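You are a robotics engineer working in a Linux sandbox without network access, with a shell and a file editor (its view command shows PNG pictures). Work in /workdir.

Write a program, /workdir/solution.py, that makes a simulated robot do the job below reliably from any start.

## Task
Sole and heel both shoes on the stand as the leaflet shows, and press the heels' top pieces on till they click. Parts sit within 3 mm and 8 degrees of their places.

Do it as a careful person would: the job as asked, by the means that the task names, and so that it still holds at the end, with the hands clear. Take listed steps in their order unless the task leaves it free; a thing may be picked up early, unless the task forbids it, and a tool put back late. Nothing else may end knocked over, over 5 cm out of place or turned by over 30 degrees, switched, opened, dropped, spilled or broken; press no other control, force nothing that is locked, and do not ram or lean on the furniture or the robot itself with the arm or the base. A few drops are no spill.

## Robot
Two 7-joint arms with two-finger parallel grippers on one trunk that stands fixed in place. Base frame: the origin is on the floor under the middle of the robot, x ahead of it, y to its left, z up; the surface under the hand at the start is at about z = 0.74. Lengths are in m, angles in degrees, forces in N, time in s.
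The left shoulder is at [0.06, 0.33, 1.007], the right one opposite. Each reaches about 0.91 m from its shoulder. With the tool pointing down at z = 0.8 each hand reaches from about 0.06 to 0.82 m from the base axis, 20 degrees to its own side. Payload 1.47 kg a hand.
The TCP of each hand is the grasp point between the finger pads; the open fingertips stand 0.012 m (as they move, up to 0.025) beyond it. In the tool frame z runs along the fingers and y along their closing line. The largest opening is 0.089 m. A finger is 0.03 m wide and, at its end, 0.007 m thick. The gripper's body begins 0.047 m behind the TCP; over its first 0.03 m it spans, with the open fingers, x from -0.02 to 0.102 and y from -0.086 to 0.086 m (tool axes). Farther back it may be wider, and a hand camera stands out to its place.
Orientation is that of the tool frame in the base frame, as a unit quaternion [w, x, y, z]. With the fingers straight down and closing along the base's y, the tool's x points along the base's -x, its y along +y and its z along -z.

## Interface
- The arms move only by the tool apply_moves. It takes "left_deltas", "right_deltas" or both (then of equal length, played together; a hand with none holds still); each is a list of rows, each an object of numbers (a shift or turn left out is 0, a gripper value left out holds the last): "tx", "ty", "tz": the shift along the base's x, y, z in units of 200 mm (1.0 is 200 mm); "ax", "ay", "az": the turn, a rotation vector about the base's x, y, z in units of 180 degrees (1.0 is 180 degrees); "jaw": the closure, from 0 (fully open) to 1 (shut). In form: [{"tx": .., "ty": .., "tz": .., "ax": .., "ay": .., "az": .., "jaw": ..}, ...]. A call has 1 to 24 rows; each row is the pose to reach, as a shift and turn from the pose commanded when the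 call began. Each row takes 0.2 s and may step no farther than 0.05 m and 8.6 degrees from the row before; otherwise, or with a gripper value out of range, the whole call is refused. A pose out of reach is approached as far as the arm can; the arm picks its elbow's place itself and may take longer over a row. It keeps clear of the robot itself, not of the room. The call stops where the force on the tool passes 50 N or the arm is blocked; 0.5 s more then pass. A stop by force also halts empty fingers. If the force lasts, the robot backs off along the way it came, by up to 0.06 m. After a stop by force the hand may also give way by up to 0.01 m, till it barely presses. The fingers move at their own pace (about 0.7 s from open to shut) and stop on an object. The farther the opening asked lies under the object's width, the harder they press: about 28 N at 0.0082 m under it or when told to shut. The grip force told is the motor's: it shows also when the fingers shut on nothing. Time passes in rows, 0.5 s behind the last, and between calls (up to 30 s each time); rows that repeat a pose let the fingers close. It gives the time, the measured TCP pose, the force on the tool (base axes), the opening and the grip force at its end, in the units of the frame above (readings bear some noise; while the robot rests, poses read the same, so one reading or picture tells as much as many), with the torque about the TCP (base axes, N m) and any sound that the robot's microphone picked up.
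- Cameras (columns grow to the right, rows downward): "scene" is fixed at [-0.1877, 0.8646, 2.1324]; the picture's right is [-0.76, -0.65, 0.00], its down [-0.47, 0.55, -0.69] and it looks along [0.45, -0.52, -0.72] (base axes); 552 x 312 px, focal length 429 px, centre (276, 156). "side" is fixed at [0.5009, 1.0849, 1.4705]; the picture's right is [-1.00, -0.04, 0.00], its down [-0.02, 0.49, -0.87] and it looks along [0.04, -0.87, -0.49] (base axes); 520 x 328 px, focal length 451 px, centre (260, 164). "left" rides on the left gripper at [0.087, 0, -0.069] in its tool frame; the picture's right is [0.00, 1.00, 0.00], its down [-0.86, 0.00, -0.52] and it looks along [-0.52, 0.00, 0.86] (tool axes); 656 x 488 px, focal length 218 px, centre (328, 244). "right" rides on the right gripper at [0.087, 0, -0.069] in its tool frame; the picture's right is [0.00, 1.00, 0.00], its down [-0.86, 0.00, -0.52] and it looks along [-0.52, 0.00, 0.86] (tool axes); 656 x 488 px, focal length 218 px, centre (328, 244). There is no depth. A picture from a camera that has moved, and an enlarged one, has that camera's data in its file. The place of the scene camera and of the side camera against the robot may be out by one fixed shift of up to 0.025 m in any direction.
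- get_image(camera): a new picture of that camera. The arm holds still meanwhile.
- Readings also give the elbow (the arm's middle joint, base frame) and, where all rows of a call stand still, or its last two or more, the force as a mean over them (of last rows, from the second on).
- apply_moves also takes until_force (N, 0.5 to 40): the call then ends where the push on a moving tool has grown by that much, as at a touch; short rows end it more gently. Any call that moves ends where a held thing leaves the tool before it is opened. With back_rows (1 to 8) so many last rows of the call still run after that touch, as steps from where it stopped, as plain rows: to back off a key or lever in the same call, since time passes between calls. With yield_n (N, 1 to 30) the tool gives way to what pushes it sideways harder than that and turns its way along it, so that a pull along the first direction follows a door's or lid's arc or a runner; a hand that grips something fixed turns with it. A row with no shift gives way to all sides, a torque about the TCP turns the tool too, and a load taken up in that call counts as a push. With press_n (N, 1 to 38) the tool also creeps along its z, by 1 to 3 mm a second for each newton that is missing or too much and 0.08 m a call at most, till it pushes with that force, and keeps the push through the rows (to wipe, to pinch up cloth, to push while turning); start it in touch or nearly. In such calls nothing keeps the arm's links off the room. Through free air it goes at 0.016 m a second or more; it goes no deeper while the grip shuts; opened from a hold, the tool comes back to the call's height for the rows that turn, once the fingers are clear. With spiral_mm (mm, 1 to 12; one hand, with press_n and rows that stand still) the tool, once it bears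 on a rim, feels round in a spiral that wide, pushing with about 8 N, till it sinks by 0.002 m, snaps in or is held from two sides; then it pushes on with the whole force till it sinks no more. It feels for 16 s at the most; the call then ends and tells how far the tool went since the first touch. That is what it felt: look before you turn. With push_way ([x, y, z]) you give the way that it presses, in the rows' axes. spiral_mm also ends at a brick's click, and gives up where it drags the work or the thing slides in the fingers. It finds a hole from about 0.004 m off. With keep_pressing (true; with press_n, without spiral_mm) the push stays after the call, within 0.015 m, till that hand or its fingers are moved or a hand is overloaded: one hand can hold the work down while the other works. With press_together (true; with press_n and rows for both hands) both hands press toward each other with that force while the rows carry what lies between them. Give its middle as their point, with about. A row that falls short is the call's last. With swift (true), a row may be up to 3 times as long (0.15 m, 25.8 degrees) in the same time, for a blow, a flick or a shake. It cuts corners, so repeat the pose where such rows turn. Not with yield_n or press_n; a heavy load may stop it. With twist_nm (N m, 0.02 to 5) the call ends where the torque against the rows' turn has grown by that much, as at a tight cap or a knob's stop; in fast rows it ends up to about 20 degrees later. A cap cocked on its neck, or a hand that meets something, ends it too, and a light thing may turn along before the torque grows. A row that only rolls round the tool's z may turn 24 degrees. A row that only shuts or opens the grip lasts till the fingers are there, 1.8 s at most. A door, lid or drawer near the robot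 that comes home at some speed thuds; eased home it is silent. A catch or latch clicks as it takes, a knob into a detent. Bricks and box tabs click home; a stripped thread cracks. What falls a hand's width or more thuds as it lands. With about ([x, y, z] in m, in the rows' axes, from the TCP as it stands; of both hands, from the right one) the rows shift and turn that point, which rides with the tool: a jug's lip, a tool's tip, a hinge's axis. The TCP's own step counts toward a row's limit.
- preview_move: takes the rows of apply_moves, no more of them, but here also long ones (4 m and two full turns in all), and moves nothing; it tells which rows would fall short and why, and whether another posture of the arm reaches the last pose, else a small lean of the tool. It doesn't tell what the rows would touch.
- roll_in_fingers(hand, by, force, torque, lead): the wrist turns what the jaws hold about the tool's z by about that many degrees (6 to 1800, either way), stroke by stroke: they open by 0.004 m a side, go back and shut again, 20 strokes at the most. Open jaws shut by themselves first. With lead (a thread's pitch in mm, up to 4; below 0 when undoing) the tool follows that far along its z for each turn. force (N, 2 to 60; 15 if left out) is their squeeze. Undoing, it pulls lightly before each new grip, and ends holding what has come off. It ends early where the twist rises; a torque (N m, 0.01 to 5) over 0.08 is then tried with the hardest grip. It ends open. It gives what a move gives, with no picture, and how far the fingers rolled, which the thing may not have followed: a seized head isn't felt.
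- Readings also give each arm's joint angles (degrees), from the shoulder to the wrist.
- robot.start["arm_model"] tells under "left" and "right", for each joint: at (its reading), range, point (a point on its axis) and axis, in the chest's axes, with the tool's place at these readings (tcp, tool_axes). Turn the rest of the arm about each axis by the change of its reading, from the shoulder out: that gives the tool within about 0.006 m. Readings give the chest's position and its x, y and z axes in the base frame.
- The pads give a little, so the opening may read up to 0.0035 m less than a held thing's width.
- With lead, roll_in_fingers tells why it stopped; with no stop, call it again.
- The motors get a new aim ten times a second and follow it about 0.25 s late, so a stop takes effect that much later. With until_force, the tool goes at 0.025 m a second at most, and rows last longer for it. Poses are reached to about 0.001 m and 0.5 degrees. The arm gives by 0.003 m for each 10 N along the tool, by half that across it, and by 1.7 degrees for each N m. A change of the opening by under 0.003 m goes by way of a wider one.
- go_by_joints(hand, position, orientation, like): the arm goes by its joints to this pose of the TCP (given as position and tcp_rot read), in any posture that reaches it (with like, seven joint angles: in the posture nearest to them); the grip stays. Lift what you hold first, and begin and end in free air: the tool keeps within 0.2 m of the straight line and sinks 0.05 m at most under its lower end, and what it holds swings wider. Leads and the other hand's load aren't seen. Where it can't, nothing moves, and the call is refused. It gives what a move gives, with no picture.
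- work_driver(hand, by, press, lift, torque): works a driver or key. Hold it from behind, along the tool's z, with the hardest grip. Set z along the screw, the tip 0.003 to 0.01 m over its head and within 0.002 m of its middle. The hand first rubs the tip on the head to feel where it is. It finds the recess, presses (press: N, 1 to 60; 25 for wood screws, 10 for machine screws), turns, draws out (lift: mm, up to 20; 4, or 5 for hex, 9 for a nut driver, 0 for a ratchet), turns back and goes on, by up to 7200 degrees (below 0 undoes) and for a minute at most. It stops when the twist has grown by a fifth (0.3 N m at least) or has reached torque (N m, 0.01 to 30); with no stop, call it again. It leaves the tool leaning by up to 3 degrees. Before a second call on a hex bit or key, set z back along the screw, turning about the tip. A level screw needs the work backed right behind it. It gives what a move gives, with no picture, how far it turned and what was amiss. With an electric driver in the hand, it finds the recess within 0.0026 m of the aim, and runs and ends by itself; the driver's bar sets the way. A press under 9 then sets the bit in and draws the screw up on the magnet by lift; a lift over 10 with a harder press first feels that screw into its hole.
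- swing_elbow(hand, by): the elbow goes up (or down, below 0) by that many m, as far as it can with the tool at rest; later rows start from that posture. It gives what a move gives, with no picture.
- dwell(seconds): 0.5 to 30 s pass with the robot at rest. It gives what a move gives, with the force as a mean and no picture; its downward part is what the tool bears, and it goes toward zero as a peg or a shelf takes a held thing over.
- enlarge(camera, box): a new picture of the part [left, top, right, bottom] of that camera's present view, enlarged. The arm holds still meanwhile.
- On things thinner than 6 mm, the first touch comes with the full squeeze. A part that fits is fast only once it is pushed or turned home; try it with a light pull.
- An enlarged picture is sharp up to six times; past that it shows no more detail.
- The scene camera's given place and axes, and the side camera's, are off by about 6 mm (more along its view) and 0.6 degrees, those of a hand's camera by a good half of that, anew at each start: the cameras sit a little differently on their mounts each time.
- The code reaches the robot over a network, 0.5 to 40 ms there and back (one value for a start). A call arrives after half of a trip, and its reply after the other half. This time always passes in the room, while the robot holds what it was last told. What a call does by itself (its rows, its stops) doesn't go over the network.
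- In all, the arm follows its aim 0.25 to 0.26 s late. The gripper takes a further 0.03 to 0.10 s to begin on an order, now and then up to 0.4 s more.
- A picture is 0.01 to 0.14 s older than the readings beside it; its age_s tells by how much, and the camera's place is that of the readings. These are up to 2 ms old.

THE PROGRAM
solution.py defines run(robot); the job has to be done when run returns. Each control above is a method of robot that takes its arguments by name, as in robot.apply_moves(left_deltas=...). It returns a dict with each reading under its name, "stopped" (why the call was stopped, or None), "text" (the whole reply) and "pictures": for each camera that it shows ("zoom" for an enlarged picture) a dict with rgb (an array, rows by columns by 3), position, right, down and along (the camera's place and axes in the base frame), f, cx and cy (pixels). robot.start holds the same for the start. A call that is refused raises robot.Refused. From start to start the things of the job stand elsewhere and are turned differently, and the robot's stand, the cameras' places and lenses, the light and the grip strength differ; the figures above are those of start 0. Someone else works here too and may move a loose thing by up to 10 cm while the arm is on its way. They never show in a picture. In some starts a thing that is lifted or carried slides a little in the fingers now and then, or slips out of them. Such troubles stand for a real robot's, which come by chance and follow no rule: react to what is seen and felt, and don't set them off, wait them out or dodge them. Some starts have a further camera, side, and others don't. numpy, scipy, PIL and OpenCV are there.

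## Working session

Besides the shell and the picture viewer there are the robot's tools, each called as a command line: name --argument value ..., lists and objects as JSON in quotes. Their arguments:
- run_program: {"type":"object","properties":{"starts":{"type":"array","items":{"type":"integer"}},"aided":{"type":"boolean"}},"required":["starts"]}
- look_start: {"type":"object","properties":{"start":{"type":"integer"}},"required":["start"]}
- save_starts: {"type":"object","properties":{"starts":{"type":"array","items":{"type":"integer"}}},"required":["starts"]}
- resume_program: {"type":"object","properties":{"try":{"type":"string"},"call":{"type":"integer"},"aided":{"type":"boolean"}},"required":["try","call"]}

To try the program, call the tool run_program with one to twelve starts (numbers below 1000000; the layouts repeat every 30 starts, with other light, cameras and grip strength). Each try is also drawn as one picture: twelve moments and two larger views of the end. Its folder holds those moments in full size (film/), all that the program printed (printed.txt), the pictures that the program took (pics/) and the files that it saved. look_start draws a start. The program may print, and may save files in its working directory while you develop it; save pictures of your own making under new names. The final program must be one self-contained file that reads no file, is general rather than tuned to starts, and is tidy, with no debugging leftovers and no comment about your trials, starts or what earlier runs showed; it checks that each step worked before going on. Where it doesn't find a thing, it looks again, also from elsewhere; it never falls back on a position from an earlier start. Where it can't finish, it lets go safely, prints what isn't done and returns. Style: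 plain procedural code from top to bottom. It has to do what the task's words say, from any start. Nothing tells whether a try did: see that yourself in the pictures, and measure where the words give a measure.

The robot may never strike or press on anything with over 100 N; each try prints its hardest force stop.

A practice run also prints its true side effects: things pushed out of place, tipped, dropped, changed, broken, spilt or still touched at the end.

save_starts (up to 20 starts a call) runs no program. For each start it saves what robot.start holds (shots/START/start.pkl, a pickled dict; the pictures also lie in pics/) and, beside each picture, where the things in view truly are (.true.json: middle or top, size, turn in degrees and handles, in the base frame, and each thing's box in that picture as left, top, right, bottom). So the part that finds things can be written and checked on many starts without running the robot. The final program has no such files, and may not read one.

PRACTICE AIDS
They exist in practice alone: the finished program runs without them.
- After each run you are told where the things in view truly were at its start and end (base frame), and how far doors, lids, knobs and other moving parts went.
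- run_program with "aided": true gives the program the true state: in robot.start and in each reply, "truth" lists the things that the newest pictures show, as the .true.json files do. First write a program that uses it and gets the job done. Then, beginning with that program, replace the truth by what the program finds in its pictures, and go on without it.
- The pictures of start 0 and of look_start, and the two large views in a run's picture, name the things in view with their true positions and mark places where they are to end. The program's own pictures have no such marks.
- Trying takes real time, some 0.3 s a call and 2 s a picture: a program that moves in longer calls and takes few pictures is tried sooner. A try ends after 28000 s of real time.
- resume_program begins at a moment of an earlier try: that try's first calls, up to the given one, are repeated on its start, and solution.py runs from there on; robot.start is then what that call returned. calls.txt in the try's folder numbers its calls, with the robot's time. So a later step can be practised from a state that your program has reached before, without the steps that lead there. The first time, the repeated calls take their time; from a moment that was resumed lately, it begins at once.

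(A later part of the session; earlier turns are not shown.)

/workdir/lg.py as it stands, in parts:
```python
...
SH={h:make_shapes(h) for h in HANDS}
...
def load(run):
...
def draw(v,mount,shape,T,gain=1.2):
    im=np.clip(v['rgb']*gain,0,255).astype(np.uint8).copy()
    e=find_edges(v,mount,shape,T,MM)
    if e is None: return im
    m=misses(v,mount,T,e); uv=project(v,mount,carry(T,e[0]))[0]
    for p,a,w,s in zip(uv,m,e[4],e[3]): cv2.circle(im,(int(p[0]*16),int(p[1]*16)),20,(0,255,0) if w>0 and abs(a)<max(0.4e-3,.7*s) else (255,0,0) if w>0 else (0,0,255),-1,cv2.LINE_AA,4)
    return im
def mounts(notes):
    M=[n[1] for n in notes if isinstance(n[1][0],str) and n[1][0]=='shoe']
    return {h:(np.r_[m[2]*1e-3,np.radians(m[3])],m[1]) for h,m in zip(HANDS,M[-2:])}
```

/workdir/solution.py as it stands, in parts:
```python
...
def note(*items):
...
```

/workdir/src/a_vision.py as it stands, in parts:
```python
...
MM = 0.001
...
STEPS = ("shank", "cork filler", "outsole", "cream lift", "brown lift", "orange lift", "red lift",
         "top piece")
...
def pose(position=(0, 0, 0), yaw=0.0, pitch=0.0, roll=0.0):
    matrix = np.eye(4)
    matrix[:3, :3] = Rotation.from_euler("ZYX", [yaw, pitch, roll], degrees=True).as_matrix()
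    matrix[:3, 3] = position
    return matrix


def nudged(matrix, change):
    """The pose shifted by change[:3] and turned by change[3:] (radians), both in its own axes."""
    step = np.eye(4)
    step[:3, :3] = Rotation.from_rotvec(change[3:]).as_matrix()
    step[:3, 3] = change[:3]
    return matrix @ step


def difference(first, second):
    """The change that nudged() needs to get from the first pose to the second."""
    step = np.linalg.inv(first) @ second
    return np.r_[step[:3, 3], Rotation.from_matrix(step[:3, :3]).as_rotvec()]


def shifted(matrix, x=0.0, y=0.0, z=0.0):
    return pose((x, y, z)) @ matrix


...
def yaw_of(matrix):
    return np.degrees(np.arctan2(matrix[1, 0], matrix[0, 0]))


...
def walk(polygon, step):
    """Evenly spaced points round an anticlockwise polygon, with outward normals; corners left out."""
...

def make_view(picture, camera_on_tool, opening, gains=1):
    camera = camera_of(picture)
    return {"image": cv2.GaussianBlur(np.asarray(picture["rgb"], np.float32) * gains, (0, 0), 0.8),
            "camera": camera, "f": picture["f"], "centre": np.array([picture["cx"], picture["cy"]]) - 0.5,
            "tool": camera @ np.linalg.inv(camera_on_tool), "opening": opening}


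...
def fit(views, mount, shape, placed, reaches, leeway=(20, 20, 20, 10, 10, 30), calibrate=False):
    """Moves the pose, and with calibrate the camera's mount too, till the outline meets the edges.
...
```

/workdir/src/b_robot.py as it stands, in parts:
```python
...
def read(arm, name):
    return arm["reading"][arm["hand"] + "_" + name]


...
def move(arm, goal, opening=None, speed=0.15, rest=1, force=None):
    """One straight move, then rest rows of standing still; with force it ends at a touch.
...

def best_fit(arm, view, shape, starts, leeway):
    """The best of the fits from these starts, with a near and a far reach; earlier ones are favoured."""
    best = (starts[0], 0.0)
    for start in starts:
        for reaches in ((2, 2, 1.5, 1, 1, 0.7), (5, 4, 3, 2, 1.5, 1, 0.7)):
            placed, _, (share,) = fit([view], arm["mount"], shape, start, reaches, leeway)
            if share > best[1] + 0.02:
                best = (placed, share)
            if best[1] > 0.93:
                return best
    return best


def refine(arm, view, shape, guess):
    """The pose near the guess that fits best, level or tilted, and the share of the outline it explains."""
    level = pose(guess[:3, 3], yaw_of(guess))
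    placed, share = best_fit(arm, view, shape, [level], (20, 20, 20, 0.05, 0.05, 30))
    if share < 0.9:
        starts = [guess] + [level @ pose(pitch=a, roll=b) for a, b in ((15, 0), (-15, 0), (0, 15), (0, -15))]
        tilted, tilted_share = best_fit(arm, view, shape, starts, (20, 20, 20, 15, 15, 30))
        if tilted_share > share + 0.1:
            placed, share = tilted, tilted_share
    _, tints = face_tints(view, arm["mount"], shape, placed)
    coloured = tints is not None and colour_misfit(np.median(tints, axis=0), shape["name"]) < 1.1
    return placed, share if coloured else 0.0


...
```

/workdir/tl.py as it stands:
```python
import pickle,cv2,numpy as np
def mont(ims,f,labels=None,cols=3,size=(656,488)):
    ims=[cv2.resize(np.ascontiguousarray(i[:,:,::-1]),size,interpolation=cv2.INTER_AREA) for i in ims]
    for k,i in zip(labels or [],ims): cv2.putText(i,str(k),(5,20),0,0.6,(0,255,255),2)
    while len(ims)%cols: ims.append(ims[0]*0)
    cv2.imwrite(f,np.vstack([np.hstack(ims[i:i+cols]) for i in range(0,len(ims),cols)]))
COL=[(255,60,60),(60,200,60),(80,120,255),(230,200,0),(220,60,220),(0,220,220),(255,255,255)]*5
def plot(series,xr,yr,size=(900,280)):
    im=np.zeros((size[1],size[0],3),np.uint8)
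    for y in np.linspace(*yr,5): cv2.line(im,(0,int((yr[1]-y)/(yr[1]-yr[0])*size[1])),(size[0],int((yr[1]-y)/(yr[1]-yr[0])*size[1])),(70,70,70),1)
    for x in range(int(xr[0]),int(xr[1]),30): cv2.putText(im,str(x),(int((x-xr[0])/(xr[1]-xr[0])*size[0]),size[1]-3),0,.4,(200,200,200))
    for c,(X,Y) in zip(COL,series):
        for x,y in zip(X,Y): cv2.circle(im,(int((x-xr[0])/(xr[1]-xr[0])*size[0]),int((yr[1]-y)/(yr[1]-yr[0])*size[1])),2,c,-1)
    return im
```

```bash
cd /workdir; sed -n 380,800p src/b_robot.py; cat src/z_dev.py
```

```text
def opening_for(shape, grip):
    return min(shape["grips"][grip[0]][1] + 0.012, FULL_OPENING)


def stretch_at_seat(arm, shape, grip):
    return stretch(arm, shifted(tool_on(shape, arm["shoe"] @ shape["seat"], grip), z=0.04))


def can_fit(arm, shape, placed, grip):
    """Whether a part that is taken so can go straight to the shoe."""
    return (grip[:2] == (0, 0) and grip[2] >= (20 if shape["name"] == "cork filler" else -10) and grip[2] < 40
            and not shape["upside_down"] and slope_of(placed) < 6 and stretch_at_seat(arm, shape, grip) < FULL_STRETCH)


def choose_grip(arm, shape, placed, failed):
    """The best grip that is within reach and keeps the hand clear of the room, or None."""
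    costs = {}
    tilts = (False, True) if slope_of(placed) > 6 else (False,)
    for grip in itertools.product(range(len(shape["grips"])), (0, 180), range(-30, 52, 2), tilts):
        tool, direct = tool_on(shape, placed, grip), can_fit(arm, shape, placed, grip)
        need = max(stretch(arm, backed(tool, 0.02)), stretch_at_seat(arm, shape, grip) if direct else 0)
        to_wall = (arm["shoulder"] + wrist_of(arm, tool) - stand_of(arm)[:3, 3])[1] - WALL_Y
        if abs(yaw_of(tool)) > 110 or need > FULL_STRETCH or to_wall < 0.1 * grip[3]:
            continue
        if to_wall < 0.2 and wrist_bend(arm, tool) < -4:
            continue
        way = [tool] + [shifted(backed(tool, back), z=z) for back, z in ((0.03, 0), (0.07, 0), (0.07, 0.06))]
        room, shoes = np.min([clearance(arm, stop, opening_for(shape, grip)) for stop in way], axis=0)
        gap = room if placed[2, 3] > arm["shoe"][2, 3] - 0.01 else min(room, shoes)
        if gap > -0.002:
            costs[grip] = (12 * sum(other[::3] == grip[::3] for other in failed) - 10 * direct - 5 * grip[3] + grip[0]
                           + 300 * max(need - EASY_STRETCH, 0) + 200 * max(0.015 - gap, 0)
                           + abs(grip[2]) / 20 + abs(yaw_of(tool)) / 90, gap, need)
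    if costs:
        note("plan", min(costs, key=costs.get), np.round(min(costs.values()), 3).tolist(), len(costs))
    return min(costs, key=costs.get, default=None)


def is_holding(arm):
    return read(arm, "grip_width") > 0.004 and read(arm, "finger_force") > 5


def close_in(arm, shape, face, placed, grip):
    """Brings the open hand just over the part in two steps, looking each time. Gives the last sighting."""
    best = (0.0, face, placed)
    if not travel(arm, within_reach(arm, backed(tool_on(face, placed, grip), 0.068)), opening_for(face, grip)):
        best = measure(arm, shape, placed, 0.015)
    share, face, seen = best
    if share < 0.6 or np.linalg.norm((seen - placed)[:2, 3]) > 0.02:
        return 0.0, face, placed
    stopped = move(arm, backed(tool_on(face, seen, grip), 0.02), rest=3)
    share, _, nearer = measure(arm, shape, seen, 0.008)
    if stopped or share < 0.4 or np.linalg.norm((nearer - seen)[:2, 3]) > 0.005:
        move(arm, within_reach(arm, backed(tool_on(face, seen, grip), 0.068)))
        return 0.0, face, placed
    return (share, face, nearer) if share > 0.6 else best


def reach_down(arm, shape, goal):
    """Lowers the open fingers to a grip. Tells whether they got beside the part, not onto something."""
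    above = backed(goal, 0)
    if arm["aim"][2, 3] < above[2, 3] or not move(arm, above, speed=0.025, force=4):
        settle(arm, goal, (2, 2, 0.8 if shape["name"] in STEPS[:2] else 1.2))
    note("down", (tool_of(arm) - goal)[:3, 3] / MM)
    return (tool_of(arm) - goal)[2, 3] < shape["grip_depth"] - 0.002


def make_room(arm, shape, placed, grip):
    """Opens the fingers from just over the part's face, so that they nudge close neighbours aside."""
    width, goal = shape["grips"][grip[0]][1], tool_on(shape, placed, grip)
    rise(arm, 0.012)
    for opening in np.linspace(width - 0.016, width + 0.009, 3).clip(0):
        set_fingers(arm, opening)
        height = shape["grip_depth"] + 0.003 + fingertip_reach(opening) - fingertip_reach(width)
        move(arm, shifted(goal, *placed[:3, 2] * height), speed=0.02, force=4)


def pick(arm, shape, placed, grip):
    """Takes up the part under the hand. Gives the tool's pose at the grip, or None if that failed."""
    width, goal = shape["grips"][grip[0]][1], tool_on(shape, placed, grip)
    beside = reach_down(arm, shape, goal)
    if not beside and (grip[3] or slope_of(placed) < 6):
        make_room(arm, shape, placed, grip)
        beside = reach_down(arm, shape, goal)
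    if beside:
        play(arm, [{"jaw": jaw_for(width - squeeze)} for squeeze in (0.002, 0.011, 0.011)])
    tool = tool_of(arm)
    note("grip", width, read(arm, "grip_width"), read(arm, "finger_force"), read(arm, "contact_force"), (tool - goal)[:3, 3] / MM, read(arm, "joint angles"))
    tolerance = 0.0015 if can_fit(arm, shape, placed, grip) else 0.004
    gripped = is_holding(arm) and abs(read(arm, "grip_width") - width) < tolerance
    if not gripped:
        set_fingers(arm, opening_for(shape, grip))
    rise(arm, 0.012)
    # A part that lies under a shoe's flank has to come out sideways before it can go up.
    x, y, z = carry(np.linalg.inv(stand_of(arm)) @ placed, shape["rim"]).T
    overlap = 0.115 - np.min(np.abs(y), where=(x > -0.045) & (z < 0.08), initial=0.115)
    outward = gripped * overlap * np.sign(y.mean())
    if outward:
        move(arm, shifted(arm["aim"], y=outward, z=0.015), speed=0.05)
    move(arm, within_reach(arm, shifted(backed(tool, 0.068), y=outward)), rest=0)
    return tool if gripped else None


def free_spot(arm, shape):
    """Where this part can be laid on the bare table, before the stand."""
    return carry(stand_of(arm), np.array([-max(0.19, 0.075 + shape["rim"][:, 0].max()), 0.02 * arm["side"], 0]))


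def lay_aside(arm, shape, grip):
    """Lays the held part on the bare table: pointing ahead, or crosswise if it is to be turned over."""
    offset = yaw_of(tool_on(shape, pose(), grip))
    yaw = min((wrapped(offset + end) for end in ((90, -90) if shape["upside_down"] else (0,))), key=abs)
    goal = tool_on(shape, pose(free_spot(arm, shape), np.clip(yaw, -95, 95) - offset), grip)
    goal = shifted(goal, z=free_spot(arm, shape)[2] - lowest_fingertip(goal, read(arm, "grip_width")))
    travel(arm, shifted(goal, z=0.04))
    if is_holding(arm):
        stopped = move(arm, goal, speed=0.02, force=4)
        note("laid", stopped, (tool_of(arm) - goal)[:3, 3] / MM, goal, read(arm, "joint angles"))
        set_fingers(arm, read(arm, "grip_width") + 0.02)
        rise(arm, 0.03)


def turning_grip(arm, shape, placed):
    """The grip to turn a part over with, if it lies upside down and crosswise on the bare table."""
    if shape["upside_down"] and np.linalg.norm((placed[:3, 3] - free_spot(arm, shape))[:2]) < 0.03:
        for turn in (0, 180):
            if abs(wrapped(yaw_of(placed) + turn + 90 * arm["side"])) < 25:
                return 0, turn, -36, False
    return None


def turn_over(arm, shape):
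    """Swings the held part past upright, low over the table, and lets it topple onto its other face."""
    goal = pointing(free_spot(arm, shape) + (0, 0, 0.048), -90 * arm["side"], 76)
    if not change_posture(arm, shifted(goal, z=0.06), TURNING_POSTURE):
        stopped = move(arm, goal, speed=0.025, force=4)
        note("over", stopped, tool_of(arm), read(arm, "joint angles"), read(arm, "elbow"), read(arm, "contact_force"))
        set_fingers(arm, FULL_OPENING)
        move(arm, backed(arm["aim"], 0.05), speed=0.05)
        move(arm, pointing(arm["aim"][:3, 3] + (0, 0, 0.12), yaw_of(goal), 20))


# ---------------------------------------------------------------- placing

def lowest_fingertip(tool, opening):
    reach = fingertip_reach(opening)
    return carry(tool, np.array([(x, y * opening, reach) for x in (-0.015, 0.015) for y in (-0.5, 0.5)]))[:, 2].min()


def see_in_hand(arm, shape, held):
    """Measures how the part sits in the fingers. Gives None if it isn't seen there."""
    tool = tool_of(arm)
    view = look_at(arm, shape, tool @ held, 0.015)
    starts = [tool @ pose((x, 0, z), pitch=pitch) @ held
              for x, z in ((0, 0), (-0.008, 0), (0.008, 0), (0, 0.006)) for pitch in (0, -12, 12)]
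    placed, share = best_fit(arm, view, shape, starts[:1], (8, 5, 4, 3, 3, 8))
    if share < 0.8:
        placed, share = best_fit(arm, view, shape, [placed] + starts, (10, 5, 8, 5, 10, 8))
    change = difference(tool @ held, placed)
    note("in hand", np.round(change[:3] / MM, 2), np.round(np.degrees(change[3:]), 2), share, read(arm, "grip_width"), placed)
    return np.linalg.inv(tool) @ placed if share > 0.6 else None


def entry_heights(shape):
    """How far over its seat the part's underside meets the pins, the pegs or the welt."""
    underside = shape["seat"][2, 3] - shape["thickness"]
    tips = {"shank": [PEG_HEIGHT], "cork filler": [0.0], "outsole": [PIN_HEIGHT, PEG_HEIGHT]}
    return [tip - underside for tip in tips.get(shape["name"], [PIN_HEIGHT])]


def lower(arm, shape, goal):
    """Lowers the held part over its pins or into its recess. Tells whether it went in."""
    last = max(arm["shoe"][2, 3] + 0.0005 - lowest_fingertip(goal, read(arm, "grip_width")), -0.001)
    for entry in entry_heights(shape):
        if move(arm, shifted(goal, z=max(entry, last) + 0.004), speed=0.02, force=6):
            note("  early stop", (tool_of(arm) - goal)[:3, 3] / MM, read(arm, "contact_force"))
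            return False
        if shape["name"] == "cork filler":
            return settle(arm, shifted(goal, z=last), (0.9, 0.45, 0.8)) and is_holding(arm)
        stopped = move(arm, shifted(goal, z=max(entry - 0.007, last)), speed=0.006, force=6)
        note("  enter", bool(stopped), (tool_of(arm) - goal)[:3, 3] / MM, read(arm, "contact_force"), read(arm, "moment"))
        if not is_holding(arm) or (stopped and (tool_of(arm) - goal)[2, 3] > max(entry - 0.0035, last + 0.0025)):
            return False
    if (arm["aim"] - goal)[2, 3] > last + 0.0015:
        stopped = move(arm, shifted(goal, z=last), speed=0.015, force=10)
        note("  set", bool(stopped), (tool_of(arm) - goal)[:3, 3] / MM, read(arm, "contact_force"))
    return True


def place(arm, shape, held):
    """Carries the held part to the shoe and lets it go once it has gone in."""
    seat = arm["shoe"] @ shape["seat"]
    for _ in range(5):
        stopped = travel(arm, shifted(seat @ np.linalg.inv(held), z=entry_heights(shape)[0] + 0.015))
        note("travel", stopped, read(arm, "joint angles"))
        seen = see_in_hand(arm, shape, held) if is_holding(arm) else None
        if seen is None or slope_of(seat @ np.linalg.inv(seen)) < 135:
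            return
        moved, held = np.abs(difference(held, seen) / np.repeat([0.004, 0.07], 3)).max() > 1, seen
        if not moved and not stopped and lower(arm, shape, seat @ np.linalg.inv(held)):
            set_fingers(arm, read(arm, "grip_width") + 0.012)
            rise(arm, 0.02)
            return


def inspect(arm, shape):
    """The pose of the part on the shoe, or None if it isn't seen there from two heights."""
    seat = arm["shoe"] @ shape["seat"]
    for more in (0, 0.04):
        height = max(0.04, PIN_HEIGHT + 0.015 - shape["seat"][2, 3]) + more
        travel(arm, within_reach(arm, shifted(fingertips_on(arm, seat), z=height)))
        set_fingers(arm, FULL_OPENING)
        share, face, placed = measure(arm, shape, seat, 0.012)
        if share > 0.6 and face is shape:
            change = difference(seat, placed)
            note("check", np.round(change[:3] / MM, 2), np.round(np.degrees(change[3:]), 2))
            return placed
    return None


def is_seated(arm, shape, placed):
    seat = arm["shoe"] @ shape["seat"]
    errors = carry(placed, shape["rim"]) - carry(seat, shape["rim"])
    return np.linalg.norm((placed - seat)[:2, 3]) < 0.0025 and np.abs(errors[:, 2]).max() < 0.002


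def ease_in(arm, shape, placed):
    """Helps a part down that hangs: the cork is pushed off the rim, others are pressed lightly."""
    seat = arm["shoe"] @ shape["seat"]
    if shape["name"] == "cork filler":
        downhill = np.r_[placed[:2, 2], 0] / (np.linalg.norm(placed[:2, 2]) + 1e-9)
        rim = carry(placed, shape["rim"])
        edge = np.r_[rim[np.argmin(rim @ downhill), :2], seat[2, 3] + 0.0015]
        start = fingertips_on(arm, pose(edge - 0.014 * downhill, yaw_of(arm["shoe"])))
        travel(arm, shifted(start, z=0.02), 0)
        if settle(arm, start, (2, 2, 0.6)):
            stopped = move(arm, shifted(start, *(0.017 * downhill)), speed=0.008, force=4)
            note("swept", downhill, bool(stopped), (tool_of(arm) - start)[:3, 3] / MM, read(arm, "contact_force"))
    else:
        opening = 0.022
        spot = pose(placed[:3, 3], yaw_of(arm["shoe"]))
        if shape["name"] == "outsole":
            spot = pose(carry(placed @ np.linalg.inv(shape["seat"]), np.array([0.0, 0, shape["seat"][2, 3]])))
        if touch(arm, fingertips_on(arm, spot, opening), opening):
            move(arm, shifted(arm["aim"], z=-0.04), speed=0.01, force=8)
    rise(arm, 0.02)


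def press_home(arm, shape, placed):
    """Presses on the top piece with the shut fingertips, harder each time till it has clicked."""
    tool = fingertips_on(arm, pose(placed[:3, 3], yaw_of(arm["shoe"])))
    if touch(arm, tool):
        for force in (12, 24, 36):
            play(arm, [{}] * 6, press_n=force, push_way=[0, 0, -1])
            note("press", force, (tool_of(arm) - tool)[:3, 3] / MM, read(arm, "contact_force"), arm["clicked"])
            if arm["clicked"]:
                break
        arm["aim"] = tool_of(arm)
    rise(arm, 0.03)


def finish(arm, shape):
    """Checks the part on the shoe and helps it home if need be. Tells whether it is seated."""
    pressed = False
    for helps_left in (3, 2, 1, 0):
        placed = inspect(arm, shape)
        if placed is None or np.linalg.norm((placed - arm["shoe"] @ shape["seat"])[:2, 3]) > 0.01:
            return False
        if is_seated(arm, shape, placed) and (shape["name"] != "top piece" or (pressed and arm["clicked"])):
            return True
        if helps_left:
            (press_home if shape["name"] == "top piece" else ease_in)(arm, shape, placed)
            pressed = True
    return False


def fit_part(arm, shape):
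    """Brings one part to its seat on the shoe. Tells whether it is there.

    A part that lies awkwardly, as after a slip, is first laid on the bare table and taken anew.
    """
    lookouts, misled, failed, arm["clicked"] = PART_LOOKOUTS, [], [], False
    for _ in range(14):
        share, face, placed = find_part(arm, shape, lookouts, misled)
        if share < 0.45:
            return False
        turning = turning_grip(arm, face, placed)
        grip = turning or choose_grip(arm, face, placed, failed)
        share, face, placed = close_in(arm, shape, face, placed, grip) if grip else (0, face, placed)
        if not share:
            note("MISLED", grip)
            misled.append(placed)
            continue
        tool = pick(arm, face, placed, grip)
        if tool is None:
            note("NOT PICKED")
            failed.append(grip)
            continue
        misled, failed = [], []
        if is_holding(arm) and can_fit(arm, face, placed, grip):
            place(arm, shape, np.linalg.inv(tool) @ placed)
            if not is_holding(arm) and finish(arm, shape):
                return True
            note("NOT PLACED", is_holding(arm))
        lookouts = PART_LOOKOUTS[::-1] if is_holding(arm) else PART_LOOKOUTS
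        if is_holding(arm) and turning and face["upside_down"]:
            turn_over(arm, shape)
        if is_holding(arm):
            lay_aside(arm, face, grip)
    return False


def make_arm(robot, hand, reading):
    start = robot.start
    arm = {"robot": robot, "reading": reading, "hand": hand, "side": 1 if hand == "left" else -1,
           "clicked": False, "shapes": make_shapes(hand), "mount": np.zeros(6),
           "gains": white_balance(start["pictures"][hand]),
           "shoe": pose((0.57, 0, TABLE_Z + SHOE_HEIGHT)),
           "shoulder": np.add(start["chest position"], start["arm_model"][hand]["point"][0])}
    arm["aim"] = tool_of(arm)
    arm["camera"] = np.linalg.inv(arm["aim"]) @ camera_of(start["pictures"][hand])
    return arm


def run(robot):
    reading = dict(robot.start)
    arms = [make_arm(robot, hand, reading) for hand in HANDS]
    for arm in arms:
        turn_camera_ahead(arm)
    stand_off(arms[1])
    to_do = [(arm, name) for name in ("shoe",) + STEPS for arm in arms]
    while to_do:
        arm, name = to_do[0]
        note("=====", arm["hand"], name)
        done = find_shoe(arm) if name == "shoe" else fit_part(arm, arm["shapes"][name])
        stand_off(arm)
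        if not done:
            note("FAILED", arm["hand"], name)
            print("Not done:", ", ".join(f"{arm['hand']} {name}" for arm, name in to_do))
            return
        to_do.pop(0)
    print("Both shoes are soled and heeled.")


import pickle as _pickle, time as _time
_LOG = []
_STATE = {"n": 0, "t": 0, "lines": [], "drops": 0}
_DROP = __DROP__
_PARTS = __PARTS__


def note(*items):
    out = []
    if isinstance(items[0], str) and items[0] == "=====":
        _STATE["part"] = items[2]
        _STATE["drops"] = 0
    for item in items:
        if isinstance(item, np.ndarray) and item.shape == (4, 4):
            e = Rotation.from_matrix(item[:3, :3]).as_euler("ZYX", degrees=True)
            out.append("[%.1f %.1f %.1f | %.1f %.1f %.1f]" % (*(item[:3, 3] * 1000), *e))
        elif isinstance(item, np.ndarray):
            out.append(str(np.round(item, 2).tolist()))
        elif isinstance(item, float):
            out.append("%.4g" % item)
        else:
            out.append(str(item))
    line = " ".join(["#%d %.0fs" % (_STATE["n"], _STATE["t"])] + out)
    _STATE["lines"].append(line)
    if "FAILED" in line or "leant" in line:
        print(line[:150])
    _LOG.append(("note", _STATE["n"], items))


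_command, _run, _place, _fit_part = command, run, place, fit_part


def command(arm, control, **arguments):
    reply = _command(arm, control, **arguments)
    if "text" not in reply:
        note("REFUSED", control, str(arguments)[:300])
        return reply
    _STATE["n"] += 1
    _STATE["t"] = reply.get("time_s", _STATE["t"])
    slim = {k: v for k, v in reply.items() if k != "pictures"}
    slim["pictures"] = {c: {k: (cv2.imencode(".png", v)[1] if k == "rgb" else v) for k, v in p.items()}
                        for c, p in reply.get("pictures", {}).items()}
    _LOG.append(("call", _STATE["n"], arm["hand"], control, arguments, slim))
    if "truth" in reply and control in ("enlarge", "get_image"):
        cam = np.array(list(reply["pictures"].values())[0]["position"])
        tr = reply["truth"]
        tr = tr["things"] if isinstance(tr, dict) else tr
        key = _STATE.get("part", "xx").split()[0].replace("top", "top piece")
        tr = [t for t in tr if key in t["name"] and ("foot" not in t["name"] or arm["hand"] in t["name"])
              and (t["centre"][1] - arm["shoe"][1, 3]) * arm["side"] > -0.1]
        for t in tr:
            note("   truth", t["name"], t["centre"], t["yaw"], t["tilt"], t["foot_top_z"])
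    known = ("time_s", "left", "right", "chest")
    extra = [l for l in reply["text"].splitlines() if not l.startswith(known) and "times;" not in l and l != "taken" and "changed by as much" not in l and not l.startswith(("stops so far", "hardest press"))]
    if extra:
        note("TEXT", extra)
    return reply


class _Again(Exception):
    pass


def place(arm, shape, held):
    rng = _STATE["rng"]
    if shape["name"] not in _PARTS or _STATE["drops"] >= _DROP:
        return _place(arm, shape, held)
    _STATE["drops"] += 1
    if _STATE["drops"] == 1:
        _STATE["home"] = arm["aim"] @ held
    home = _STATE["home"] @ np.linalg.inv(held)
    seat = arm["shoe"] @ shape["seat"]
    share = max(rng.uniform(-0.5, 0.45), 0)
    goal = shifted(home, *((seat - home)[:2, 3] * share), (0.976 if share else rng.uniform(0.84, 0.976)) - home[2, 3])
    goal = shifted(goal, *rng.normal(0, 0.006, 2))
    big = 8 if shape["name"] == "outsole" else 20
    part = goal @ held @ pose(yaw=rng.normal(0, 5), pitch=rng.uniform(-big, big), roll=rng.normal(0, 3))
    travel(arm, within_reach(arm, part @ np.linalg.inv(held)))
    set_fingers(arm, read(arm, "grip_width") + 0.012)
    note("TEST DROP", part)
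    raise _Again


def fit_part(arm, shape):
    if not _DROP:
        return _fit_part(arm, shape)
    if STEPS.index(shape["name"]) > max(STEPS.index(p) for p in _PARTS) or arm.get("dead"):
        return True
    while True:
        try:
            if not _fit_part(arm, shape):
                note("FAILED", arm["hand"], shape["name"])
                arm["dead"] = STEPS.index(shape["name"]) > 1
            return True
        except _Again:
            pass


def run(robot):
    _STATE["rng"] = np.random.default_rng(int(robot.start["pictures"]["left"]["rgb"].astype(int).sum()))
    _LOG.append(("cams", {h: make_arm(robot, h, dict(robot.start))["camera"] for h in HANDS}, {h: white_balance(robot.start["pictures"][h]) for h in HANDS}))
    try:
        _run(robot)
    finally:
        _pickle.dump(_LOG, open("log.pkl", "wb"))
        open("notes.txt", "w").write("\n".join(_STATE["lines"]) + "\n")
        print("cpu %.0f" % _time.process_time(), "elbow", min(e[5]["right_elbow"][1] for e in _LOG[4:] if e[0] == "call" and "right_elbow" in e[5]))
```

```bash
cd /workdir; cat lg.py; cat t43.py; cat t44.py; cat nv.sh; sh nv.sh 035_start46 55 100 200
```

```text
import sys,time,json,pickle; sys.path.insert(0,'src')
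import numpy as np, cv2
from tl import *
exec(open('src/a_vision.py').read())
def pp(T):
    e=Rotation.from_matrix(T[:3,:3]).as_euler('ZYX',degrees=True); return '%.1f %.1f %.1f | %.2f %.2f %.2f'%(*(T[:3,3]*1000),*e)
SH={h:make_shapes(h) for h in HANDS}
def toolr(r,h):
    w,x,y,z=r[h+'_tcp_rot']; T=pose(r[h+'_position']); T[:3,:3]=Rotation.from_quat([x,y,z,w]).as_matrix(); return T
class Lazy(dict):
    def __getitem__(self,n):
        p,cam,w,h,T=dict.__getitem__(self,n); p=dict(p); p['rgb']=cv2.imdecode(p['rgb'],1)
        v=make_view(p,cam,w,self.gains.get(h,1)); v['hand']=h; v['rgb']=p['rgb']; v['read']=T; return v
def load(run):
    import glob
    d=glob.glob('runs/%03d_*'%run)[0] if isinstance(run,int) else 'runs/'+run
    L=pickle.load(open(d+'/log.pkl','rb')); views=Lazy(); last={}; notes=[]; calls={}
    cams={}
    import os
    f='shots/%s/start.pkl'%d.split('start')[1]
    views.gains={h:white_balance(pickle.load(open(f,'rb'))['pictures'][h]) for h in HANDS} if os.path.exists(f) else {}
    for e in L:
        if e[0]=='note': notes.append(e[1:]); continue
        if e[0]=='cams':
            cams=e[1]
            if len(e)>2: views.gains=e[2]
            continue
        _,n,h,c,a,r=e; last.update(r); calls[n]=(h,c,a,r)
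        for k,p in r['pictures'].items():
            views[n]=(p,cams.get(h),last[h+'_grip_width'],h,toolr(last,h))
    return views,notes,calls
def draw(v,mount,shape,T,gain=1.2):
    im=np.clip(v['rgb']*gain,0,255).astype(np.uint8).copy()
    e=find_edges(v,mount,shape,T,MM)
    if e is None: return im
    m=misses(v,mount,T,e); uv=project(v,mount,carry(T,e[0]))[0]
    for p,a,w,s in zip(uv,m,e[4],e[3]): cv2.circle(im,(int(p[0]*16),int(p[1]*16)),20,(0,255,0) if w>0 and abs(a)<max(0.4e-3,.7*s) else (255,0,0) if w>0 else (0,0,255),-1,cv2.LINE_AA,4)
    return im
def mounts(notes):
    M=[n[1] for n in notes if isinstance(n[1][0],str) and n[1][0]=='shoe']
    return {h:(np.r_[m[2]*1e-3,np.radians(m[3])],m[1]) for h,m in zip(HANDS,M[-2:])}
import sys
from lg import *
views,notes,calls=load(sys.argv[1]); ks=[int(a) for a in sys.argv[2:]]
ks=[min(k for k in views if k>=n) for n in ks]
mont([views[k]['rgb'] for k in ks],'v/a.png',['#%d'%k for k in ks],3,(656,488))
import sys
from lg import *
views,notes,calls=load(sys.argv[1]); M=mounts(notes); ims=[];lab=[]
for a in sys.argv[2:]:
    n=int(a); part=None
    for m,it in notes:
        if isinstance(it[0],str) and it[0]=='=====' and m<=n: h,part=it[1:]
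        if m>=n and isinstance(it[0],str) and it[0] in('identify','measure'): break
    v=views[m]; im=draw(v,M[h][0],SH[h][part],it[1],2.0)
    uv=project(v,M[h][0],carry(it[1],SH[h][part]['rim']))[0]; c=uv.mean(0); r=np.ptp(uv,axis=0).max()*0.7
    im=cv2.getRectSubPix(im,(int(2*r),int(2*r)),tuple(map(float,c)))
    ims.append(im); lab.append('#%d %.2f'%(m,it[2]))
mont(ims,'v/a.png',lab,3,(560,560))
# nv.sh RUN from to
awk -v a=$2 -v b=$3 '{n=substr($1,2)+0} n>=a && n<=b' runs/$1/notes.txt | awk '/   truth/{k=$0; sub(/^[^ ]+ [^ ]+/,"",k); if(k==last) next; last=k} {print}' | grep -v " tuck \| settle " | sed 's/; the commanded pose.*\(got\|one\)//; s/ heel / /; s/-0\.0\b/0/g; s/\.0\b//g' | cut -c1-${4:-150}
#56 86s    truth blue shank [0.734, 0.403, 0.757] -3 0 [0.754, 0.76]
#56 86s measure [734.4 403.5 760.1 | -2.6 0 0] 1 
#58 89s down [0.23, 0.18, 0.23]
#59 91s grip 0.015 0.0151 24.4 [-0.4, 0.8, -1.2] [-0.27, 0.28, 0.33] [-8.1, 54.3, 2.8, 66.5, -2.4, 59.3, -7.8]
#65 101s travel None [18.5, 40.2, 7.2, 68, -4.5, 71.7, 25.4]
#66 101s    truth blue shank [0.662, 0.071, 0.896] 0 0 [0.892, 0.899]
#66 101s in hand [1.94, -0.07, 1.03] [0.02, 1.81, -0.39] 0.7692 0.0151 [664.8 71.1 899.6 | -0.3 1.7 -0.2]
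#68 105s   enter True [0.1, 0.27, 16.01] [0.9, 0.5, -0.2] [-0.02, 0.03, -0.02]
#69 106s travel None [18.7, 38.1, 7, 72, -4.8, 68.4, 26.3]
#70 106s    truth blue shank [0.66, 0.071, 0.895] 0 2 [0.89, 0.899]
#70 106s in hand [0.36, 0.1, -0.15] [1.33, -0.1, 0.23] 0.7342 0.0151 [663.2 71 898.6 | 0.4 0 1]
#72 110s   enter True [-0.18, -0.28, 15.76] [-0.3, 0, 0.3] [0.01, 0.01, 0.01]
#73 112s travel None [18.1, 37.4, 7.3, 73.4, -4.1, 67.2, 25.4]
#74 112s    truth blue shank [0.659, 0.071, 0.894] 0 2 [0.89, 0.899]
#74 112s in hand [-0.11, 0.09, -0.34] [-0.85, 0.06, -0.25] 0.7436 0.0151 [662.1 71 898.2 | -0.3 -0.1 -0.8]
#76 116s   enter True [-0.07, -0.1, 15.22] [0.9, 0, 0.9] [0.01, 0.02, 0]
#77 118s travel None [18.5, 37.7, 7, 72.5, -4.5, 68.2, 26]
#78 118s    truth blue shank [0.659, 0.071, 0.896] 0 2 [0.891, 0.9]
#78 118s in hand [0.09, 0, -0.23] [-0.19, 0.06, 0.17] 0.7436 0.0151 [662.3 71.3 899.2 | 0.1 0.1 -0.4]
#80 122s   enter True [1.95, 0.15, 10.28] [4.3, -1.6, -2.8] [-0.06, -0.1, -0.02]
#81 124s travel None [18.9, 37.5, 6.8, 72.7, -4.8, 68, 26.3]
#82 124s    truth blue shank [0.659, 0.071, 0.896] 0 2 [0.892, 0.901]
#82 124s in hand [-0.22, -0.01, 0.56] [-0.99, -0.06, -0.25] 0.7436 0.0151 [662 71.4 900.1 | 0 -0.2 -0.9]
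#84 128s   enter True [-0.19, -0.13, 15.74] [-0.1, 0.2, -0.1] [0.01, 0.02, -0.04]
#84 128s NOT PLACED True
#89 138s laid None [0.57, -0.12, 0.72] [400.5 35.1 765.1 | 0 0 180] [28, 17.7, 12.3, 132.8, -7.3, 30.1, 46.2]
#94 145s    truth blue shank [0.4, 0.035, 0.743] 0 0 [0.74, 0.746]
#95 145s identify [400.1 35.2 745.1 | 179.9 0 0] 1 
#95 145s plan (0, 0, 0, False) [-9.999, 0.029, 0.604] 260
#98 150s measure [400.5 35.3 745.5 | -0.1 0 0] 1 
#100 152s measure [400.6 35.3 745.8 | -0.1 0 0] 1 
```

```bash
cd /workdir; cat > t48.py <<'E'
import sys
from lg import *
run=sys.argv[1]
views,notes,calls=load(run); M=mounts(notes); ims=[];lab=[]
for a in sys.argv[2:]:
    n=int(a)
    for m,it in notes:
        if isinstance(it[0],str) and it[0]=='=====' and m<=n: h,part=it[1:]
        if m>=n and isinstance(it[0],str) and it[0]=='in hand': break
    v=views[m]; im=draw(v,M[h][0],SH[h][part],it[5],1.3)
    ims+= [v['rgb'],im]; lab+=['#%d'%m,'%.2f'%it[3]]
mont(ims,'v/a.png',lab,2,(800,595))
E
python3 t48.py 035_start46 66 108; sh nv.sh 035_start46 100 120 200
```

```text
#100 152s    truth blue shank [0.4, 0.035, 0.743] 0 0 [0.74, 0.746]
#100 152s measure [400.6 35.3 745.8 | -0.1 0 0] 1 
#102 156s down [0.2, -0.67, -0.23]
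#103 157s grip 0.015 0.0147 24.9 [0.2, 1, 2.9] [0.2, -0.77, -0.03] [27.5, 17.9, 13, 132.6, -8.3, 30.2, 47]
#109 167s travel None [18.6, 41, 7.8, 66.8, -5.6, 72.8, 26.1]
#110 167s    truth blue shank [0.662, 0.07, 0.896] 0 0 [0.893, 0.899]
#110 167s in hand [0.66, -0.7, 0.12] [0.13, 0.16, -0.21] 0.9865 0.0147 [662.6 69.7 899 | -0.3 0.3 0.2]
#112 171s   enter False [-0.31, -0.18, 6.58] [0.3, 0.3, 0] [0, 0, 0]
#117 177s    truth blue shank [0.662, 0.071, 0.868] 0 0 [0.865, 0.871]
#117 177s measure [662.3 71 870.7 | 0.1 0 0] 0.9286 
#117 177s check [-0.2, -0.18, -0.41] [0.01, 0, 0.12]
#120 182s ===== right shank
```

View /workdir/v/a.png

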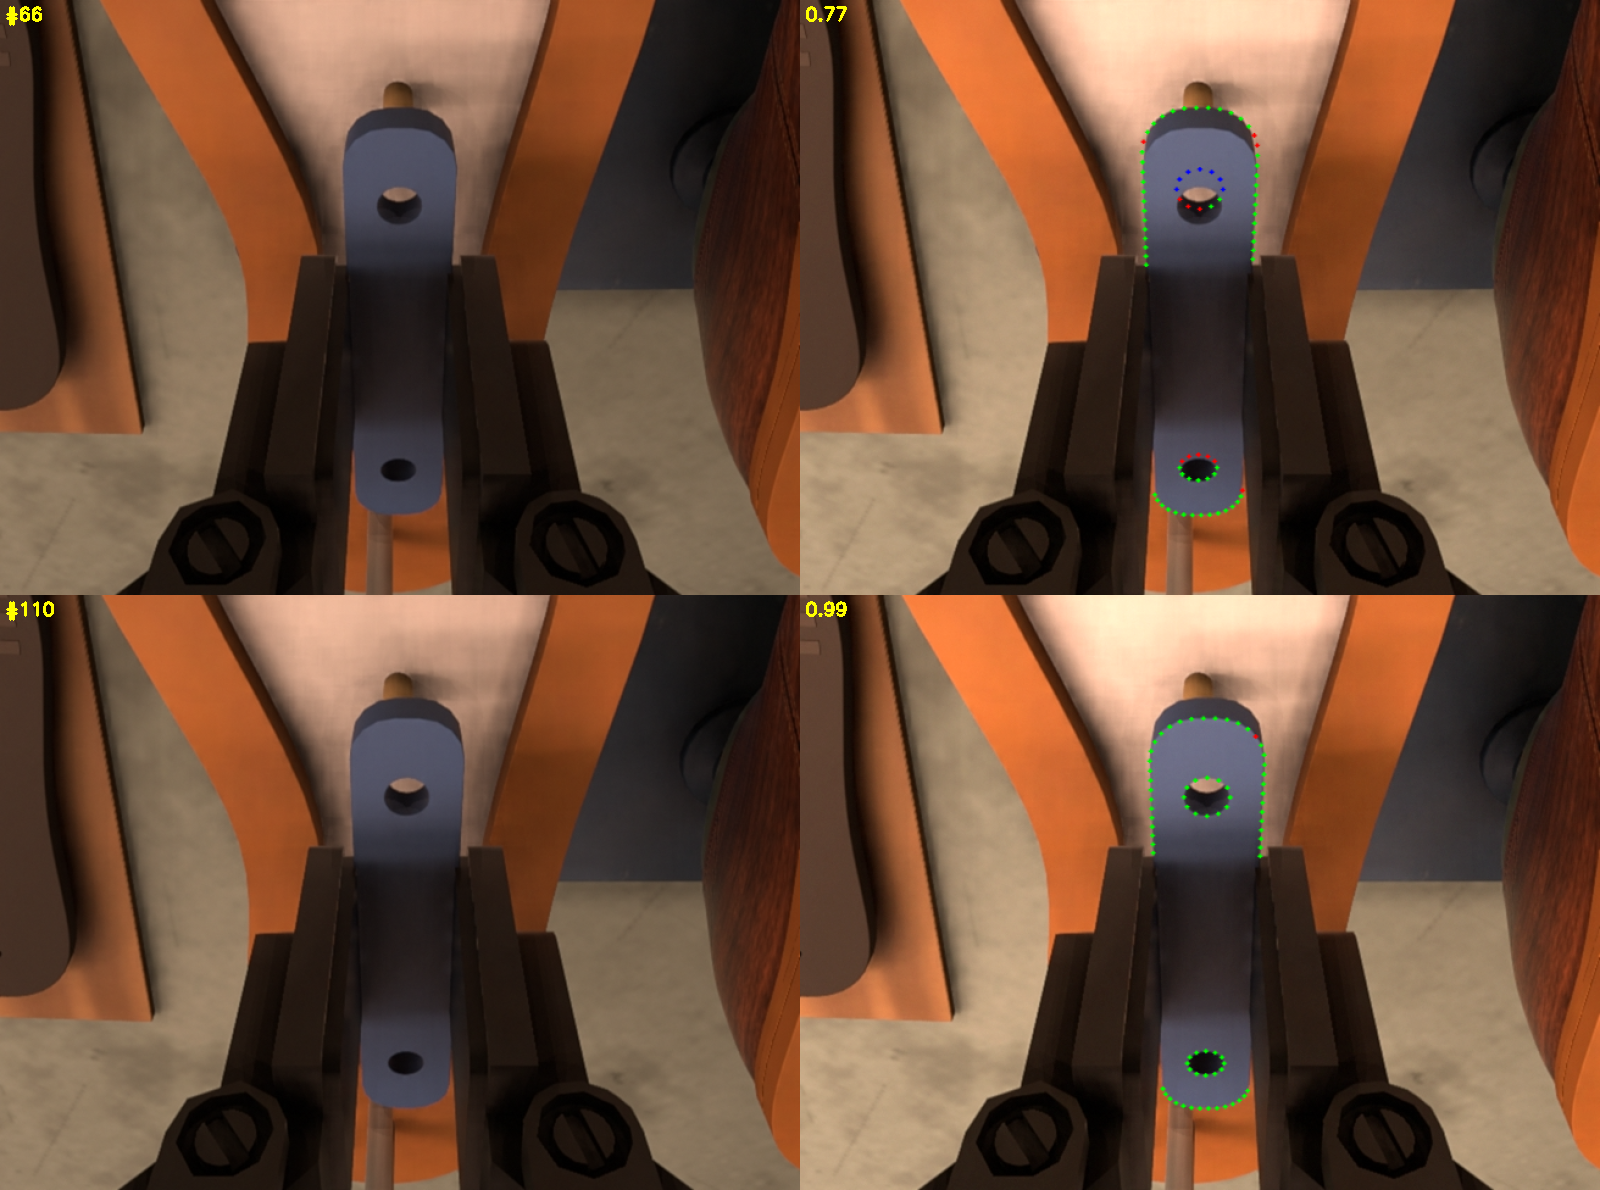

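```bash
cd /workdir; cat > t49.py <<'E'
import sys,glob,os,time
from lg import *
exec(open('src/b_robot.py').read())
from multiprocessing import Pool
def new_fit(arm,view,shape,tool,held):
    starts = [tool @ pose((x, 0, z), pitch=pitch) @ held
              for x, z in ((0, 0), (-0.008, 0), (0.008, 0), (0, 0.006)) for pitch in (0, -12, 12)]
    near=[tool @ pose((x,0,0)) @ held for x in (0,-0.002,-0.004,0.003)]
    placed, share = best_fit(arm, view, shape, near, (8, 5, 4, 3, 3, 8))
    if share < 0.8:
        placed, share = best_fit(arm, view, shape, [placed] + starts, (10, 5, 8, 5, 10, 8))
    return placed,share
def one(run):
    cv2.setNumThreads(1)
    views,notes,calls=load(run); M=mounts(notes); out=[]
    for m,it in notes:
        if isinstance(it[0],str) and it[0]=='=====': h,part=it[1:]
        if isinstance(it[0],str) and it[0]=='in hand':
            v=views[m]; tool=v['read']; placed=it[5]
            ch=np.r_[it[1]*1e-3,np.radians(it[2])]
            start=placed@np.linalg.inv(nudged(np.eye(4),ch))
            t=time.process_time()
            p,s=new_fit({'mount':M[h][0]},v,SH[h][part],tool,np.linalg.inv(tool)@start)
            d=difference(placed,p)
            out.append((run,m,h,part,it[3],s,np.round(d[:3]*1e3,1),np.round(np.degrees(d[3:]),1),time.process_time()-t, it[1], it[2]))
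    return out
runs=[os.path.basename(d) for d in sorted(glob.glob('runs/035_*'))]
R=sum(Pool(4).map(one,runs),[])
for part in STEPS:
    a=np.array([(r[4],r[5],r[8]) for r in R if r[3]==part])
    print(part,len(a),'old',np.round(np.percentile(a[:,0],[0,10,50]),2),'new',np.round(np.percentile(a[:,1],[0,10,50]),2),'t',np.round(a[:,2].max(),1))
for r in R:
    if np.abs(r[6]).max()>0.3 or r[5]<0.85: print(r[:4],round(r[4],2),round(r[5],2),r[6],r[7],r[9],r[10])
E
nproc; OMP_NUM_THREADS=1 python3 t49.py
```

```text
2
shank 30 old [0.73 0.74 0.96] new [0.8  0.92 0.96] t 0.2
cork filler 27 old [0.93 0.95 0.97] new [0.91 0.95 0.97] t 0.2
outsole 29 old [0.77 0.8  0.88] new [0.78 0.81 0.88] t 1.0
cream lift 27 old [0.97 0.97 0.98] new [0.97 0.97 0.98] t 0.1
brown lift 24 old [0.94 0.99 1.  ] new [0.94 0.99 1.  ] t 0.0
orange lift 24 old [0.97 0.99 1.  ] new [0.97 0.99 1.  ] t 0.0
red lift 27 old [0.96 0.99 1.  ] new [0.96 0.99 1.  ] t 0.0
top piece 29 old [0.94 0.99 1.  ] new [0.95 0.99 1.  ] t 0.0
('035_start104', 209, 'right', 'outsole') 0.81 0.81 [0. 0. 0.] [-0. -0. -0.] [0.28 0.83 0.45] [-0.13  0.13 -0.18]
('035_start46', 66, 'left', 'shank') 0.77 0.92 [-2.7 -0.  -0.8] [ 0.  -1.7  0.1] [ 1.94 -0.07  1.03] [ 0.02  1.81 -0.39]
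('035_start46', 70, 'left', 'shank') 0.73 0.94 [-2.6  0.1 -0.8] [-1.3 -1.7 -0.2] [ 0.36  0.1  -0.15] [ 1.33 -0.1   0.23]
('035_start46', 74, 'left', 'shank') 0.74 0.92 [-2.6 -0.1 -0.7] [ 0.6 -1.8  0.2] [-0.11  0.09 -0.34] [-0.85  0.06 -0.25]
('035_start46', 78, 'left', 'shank') 0.74 0.92 [-2.5 -0.  -0.7] [ 0.2 -1.8  0.1] [ 0.09 -0.   -0.23] [-0.19  0.06  0.17]
('035_start46', 82, 'left', 'shank') 0.74 0.92 [-2.6 -0.1 -0.8] [ 0.8 -1.8  0.2] [-0.22 -0.01  0.56] [-0.99 -0.06 -0.25]
('035_start72', 195, 'left', 'outsole') 0.8 0.8 [-0.  0.  0.] [ 0.  0. -0.] [-0.18  0.65 -0.06] [-0.54  0.12 -0.07]
('035_start72', 223, 'right', 'outsole') 0.8 0.81 [-0. -0. -0.] [-0. -0.  0.] [0.59 0.1  0.76] [ 0.11 -0.04  0.53]
('035_start72', 228, 'right', 'outsole') 0.79 0.78 [-0.  0. -0.] [-0. -0. -0.] [ 0.45 -0.01 -0.08] [ 0.15 -0.   -0.03]
('035_start79', 98, 'right', 'shank') 0.82 0.8 [-0. -0.  0.] [-0.1 -0.   0. ] [-0.32 -0.86 -0.01] [-0.33 -0.08 -0.11]
('035_start79', 214, 'right', 'outsole') 0.84 0.83 [-0. -0.  0.] [-0.  0.  0.] [ 0.55 -0.34  0.45] [-0.36  0.17 -0.24]
('035_start82', 186, 'left', 'outsole') 0.85 0.85 [-0.  0.  0.] [0. 0. 0.] [0.21 0.02 0.41] [ 0.8   0.1  -0.18]
('035_start84', 196, 'left', 'outsole') 0.77 0.78 [-0.  0. -0.] [ 0. -0. -0.] [0.5  0.16 0.74] [-1.44  0.03 -0.01]
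('035_start90', 211, 'right', 'outsole') 0.82 0.81 [ 0. -0.  0.] [0. 0. 0.] [ 0.89 -0.71  0.17] [-0.8   0.18  0.02]
```

```bash
cd /workdir; cp src/a_vision.py src/a_vision_v6.py.bak; cp src/b_robot.py src/b_robot_v6.py.bak
python3 - <<'E'
import re
def edit(path, pairs):
    s=open(path).read()
    for a,b in pairs:
        assert s.count(a)==1,(a,s.count(a))
        s=s.replace(a,b)
    open(path,'w').write(s)
edit('src/a_vision.py',[("opening, gains=1):","opening, gains):")])
edit('src/b_robot.py',[
('''def best_fit(arm, view, shape, starts, leeway):
    """The best of the fits from these starts, with a near and a far reach; earlier ones are favoured."""
    best = (starts[0], 0.0)
    for start in starts:''','''def best_fit(arm, view, shape, guesses, leeway):
    """The best of the fits from these guesses, with a near and a far reach; the first are favoured."""
    best = (guesses[0], 0.0)
    for guess in guesses:'''),
('fit([view], arm["mount"], shape, start, reaches, leeway)','fit([view], arm["mount"], shape, guess, reaches, leeway)'),
('''        starts = [guess] + [level''','''        guesses = [guess] + [level'''),
('''best_fit(arm, view, shape, starts, (20, 20, 20, 15, 15, 30))''','''best_fit(arm, view, shape, guesses, (20, 20, 20, 15, 15, 30))'''),
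('''    starts = [tool @ pose((x, 0, z), pitch=pitch) @ held
              for x, z in ((0, 0), (-0.008, 0), (0.008, 0), (0, 0.006)) for pitch in (0, -12, 12)]
    placed, share = best_fit(arm, view, shape, starts[:1], (8, 5, 4, 3, 3, 8))
    if share < 0.8:
        placed, share = best_fit(arm, view, shape, [placed] + starts, (10, 5, 8, 5, 10, 8))
    change = difference(tool @ held, placed)
    note("in hand", np.round(change[:3] / MM, 2), np.round(np.degrees(change[3:]), 2), share, read(arm, "grip_width"), placed)
''','''    near = [tool @ pose((x, 0, 0)) @ held for x in (0, -0.002, -0.004, 0.003)]
    placed, share = best_fit(arm, view, shape, near, (8, 5, 4, 3, 3, 8))
    if share < 0.8:
        slid = [tool @ pose((x, 0, z), pitch=pitch) @ held
                for x, z in ((0, 0), (-0.008, 0), (0.008, 0), (0, 0.006)) for pitch in (0, -12, 12)]
        placed, share = best_fit(arm, view, shape, [placed] + slid, (10, 5, 8, 5, 10, 8))
    note("in hand", np.round(difference(tool @ held, placed)[:3] / MM, 2), np.round(np.degrees(difference(tool @ held, placed)[3:]), 2), share, read(arm, "grip_width"), placed)
'''),
('''abs(yaw_of(tool)) / 90, gap, need)
    if costs:
        note("plan", min(costs, key=costs.get), np.round(min(costs.values()), 3).tolist(), len(costs))
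''','''abs(yaw_of(tool)) / 90)
    note("plan", min(costs, key=costs.get, default=None), float(min(costs.values(), default=0)), len(costs))
'''),
('''        stopped = move(arm, goal, speed=0.02, force=4)
        note("laid", stopped, ''','''        move(arm, goal, speed=0.02, force=4)
        note("laid", '''),
('''        stopped = move(arm, goal, speed=0.025, force=4)
        note("over", stopped, ''','''        move(arm, goal, speed=0.025, force=4)
        note("over", '''),
('''        stopped = move(arm, shifted(goal, z=last), speed=0.015, force=10)
        note("  set", bool(stopped), ''','''        move(arm, shifted(goal, z=last), speed=0.015, force=10)
        note("  set", '''),
('''            change = difference(seat, placed)
            note("check", np.round(change[:3] / MM, 2), np.round(np.degrees(change[3:]), 2))
''','''            note("check", np.round(difference(seat, placed)[:3] / MM, 2), np.round(np.degrees(difference(seat, placed)[3:]), 2))
'''),
('''            stopped = move(arm, shifted(start, *(0.017 * downhill)), speed=0.008, force=4)
            note("swept", downhill, bool(stopped), ''','''            move(arm, shifted(start, *(0.017 * downhill)), speed=0.008, force=4)
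            note("swept", downhill, '''),
])
E
cat > final.sh <<'E'
cd /workdir; cat src/a_vision.py src/b_robot.py | grep -v '^ *note(' > solution.py; python3 -c "import ast;ast.parse(open('solution.py').read())"; cp solution.py src/final_latest.py.bak
E
sh final.sh; wc solution.py; grep -n "note\|truth\|open(\|print" solution.py; python3 -m pyflakes solution.py 2>&1 | head; awk 'length>120' solution.py | wc -l
python3 - <<'E'
import ast
src=open('/workdir/solution.py').read(); t=ast.parse(src)
names=[n.id for n in ast.walk(t) if isinstance(n,ast.Name) and isinstance(n.ctx,ast.Load)]
for n in t.body:
    if isinstance(n,ast.FunctionDef):
        if n.name not in names: print('unused fn',n.name)
        loads={m.id for m in ast.walk(n) if isinstance(m,ast.Name) and isinstance(m.ctx,ast.Load)}
        stores={m.id for m in ast.walk(n) if isinstance(m,ast.Name) and isinstance(m.ctx,ast.Store)}|{a.arg for a in n.args.args}
        if stores-loads-{'_'}: print(n.name,'unused',stores-loads-{'_'})
    elif isinstance(n,ast.Assign):
        for m in ast.walk(n.targets[0]):
            if isinstance(m,ast.Name) and m.id not in names: print('unused const',m.id)
E
```

```text
 1128  7063 54565 solution.py
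1125:            print("Not done:", ", ".join(f"{arm['hand']} {name}" for arm, name in to_do))
1128:    print("Both shoes are soled and heeled.")
python3.13: No module named pyflakes
1
press_home unused {'shape'}
unused fn run
```

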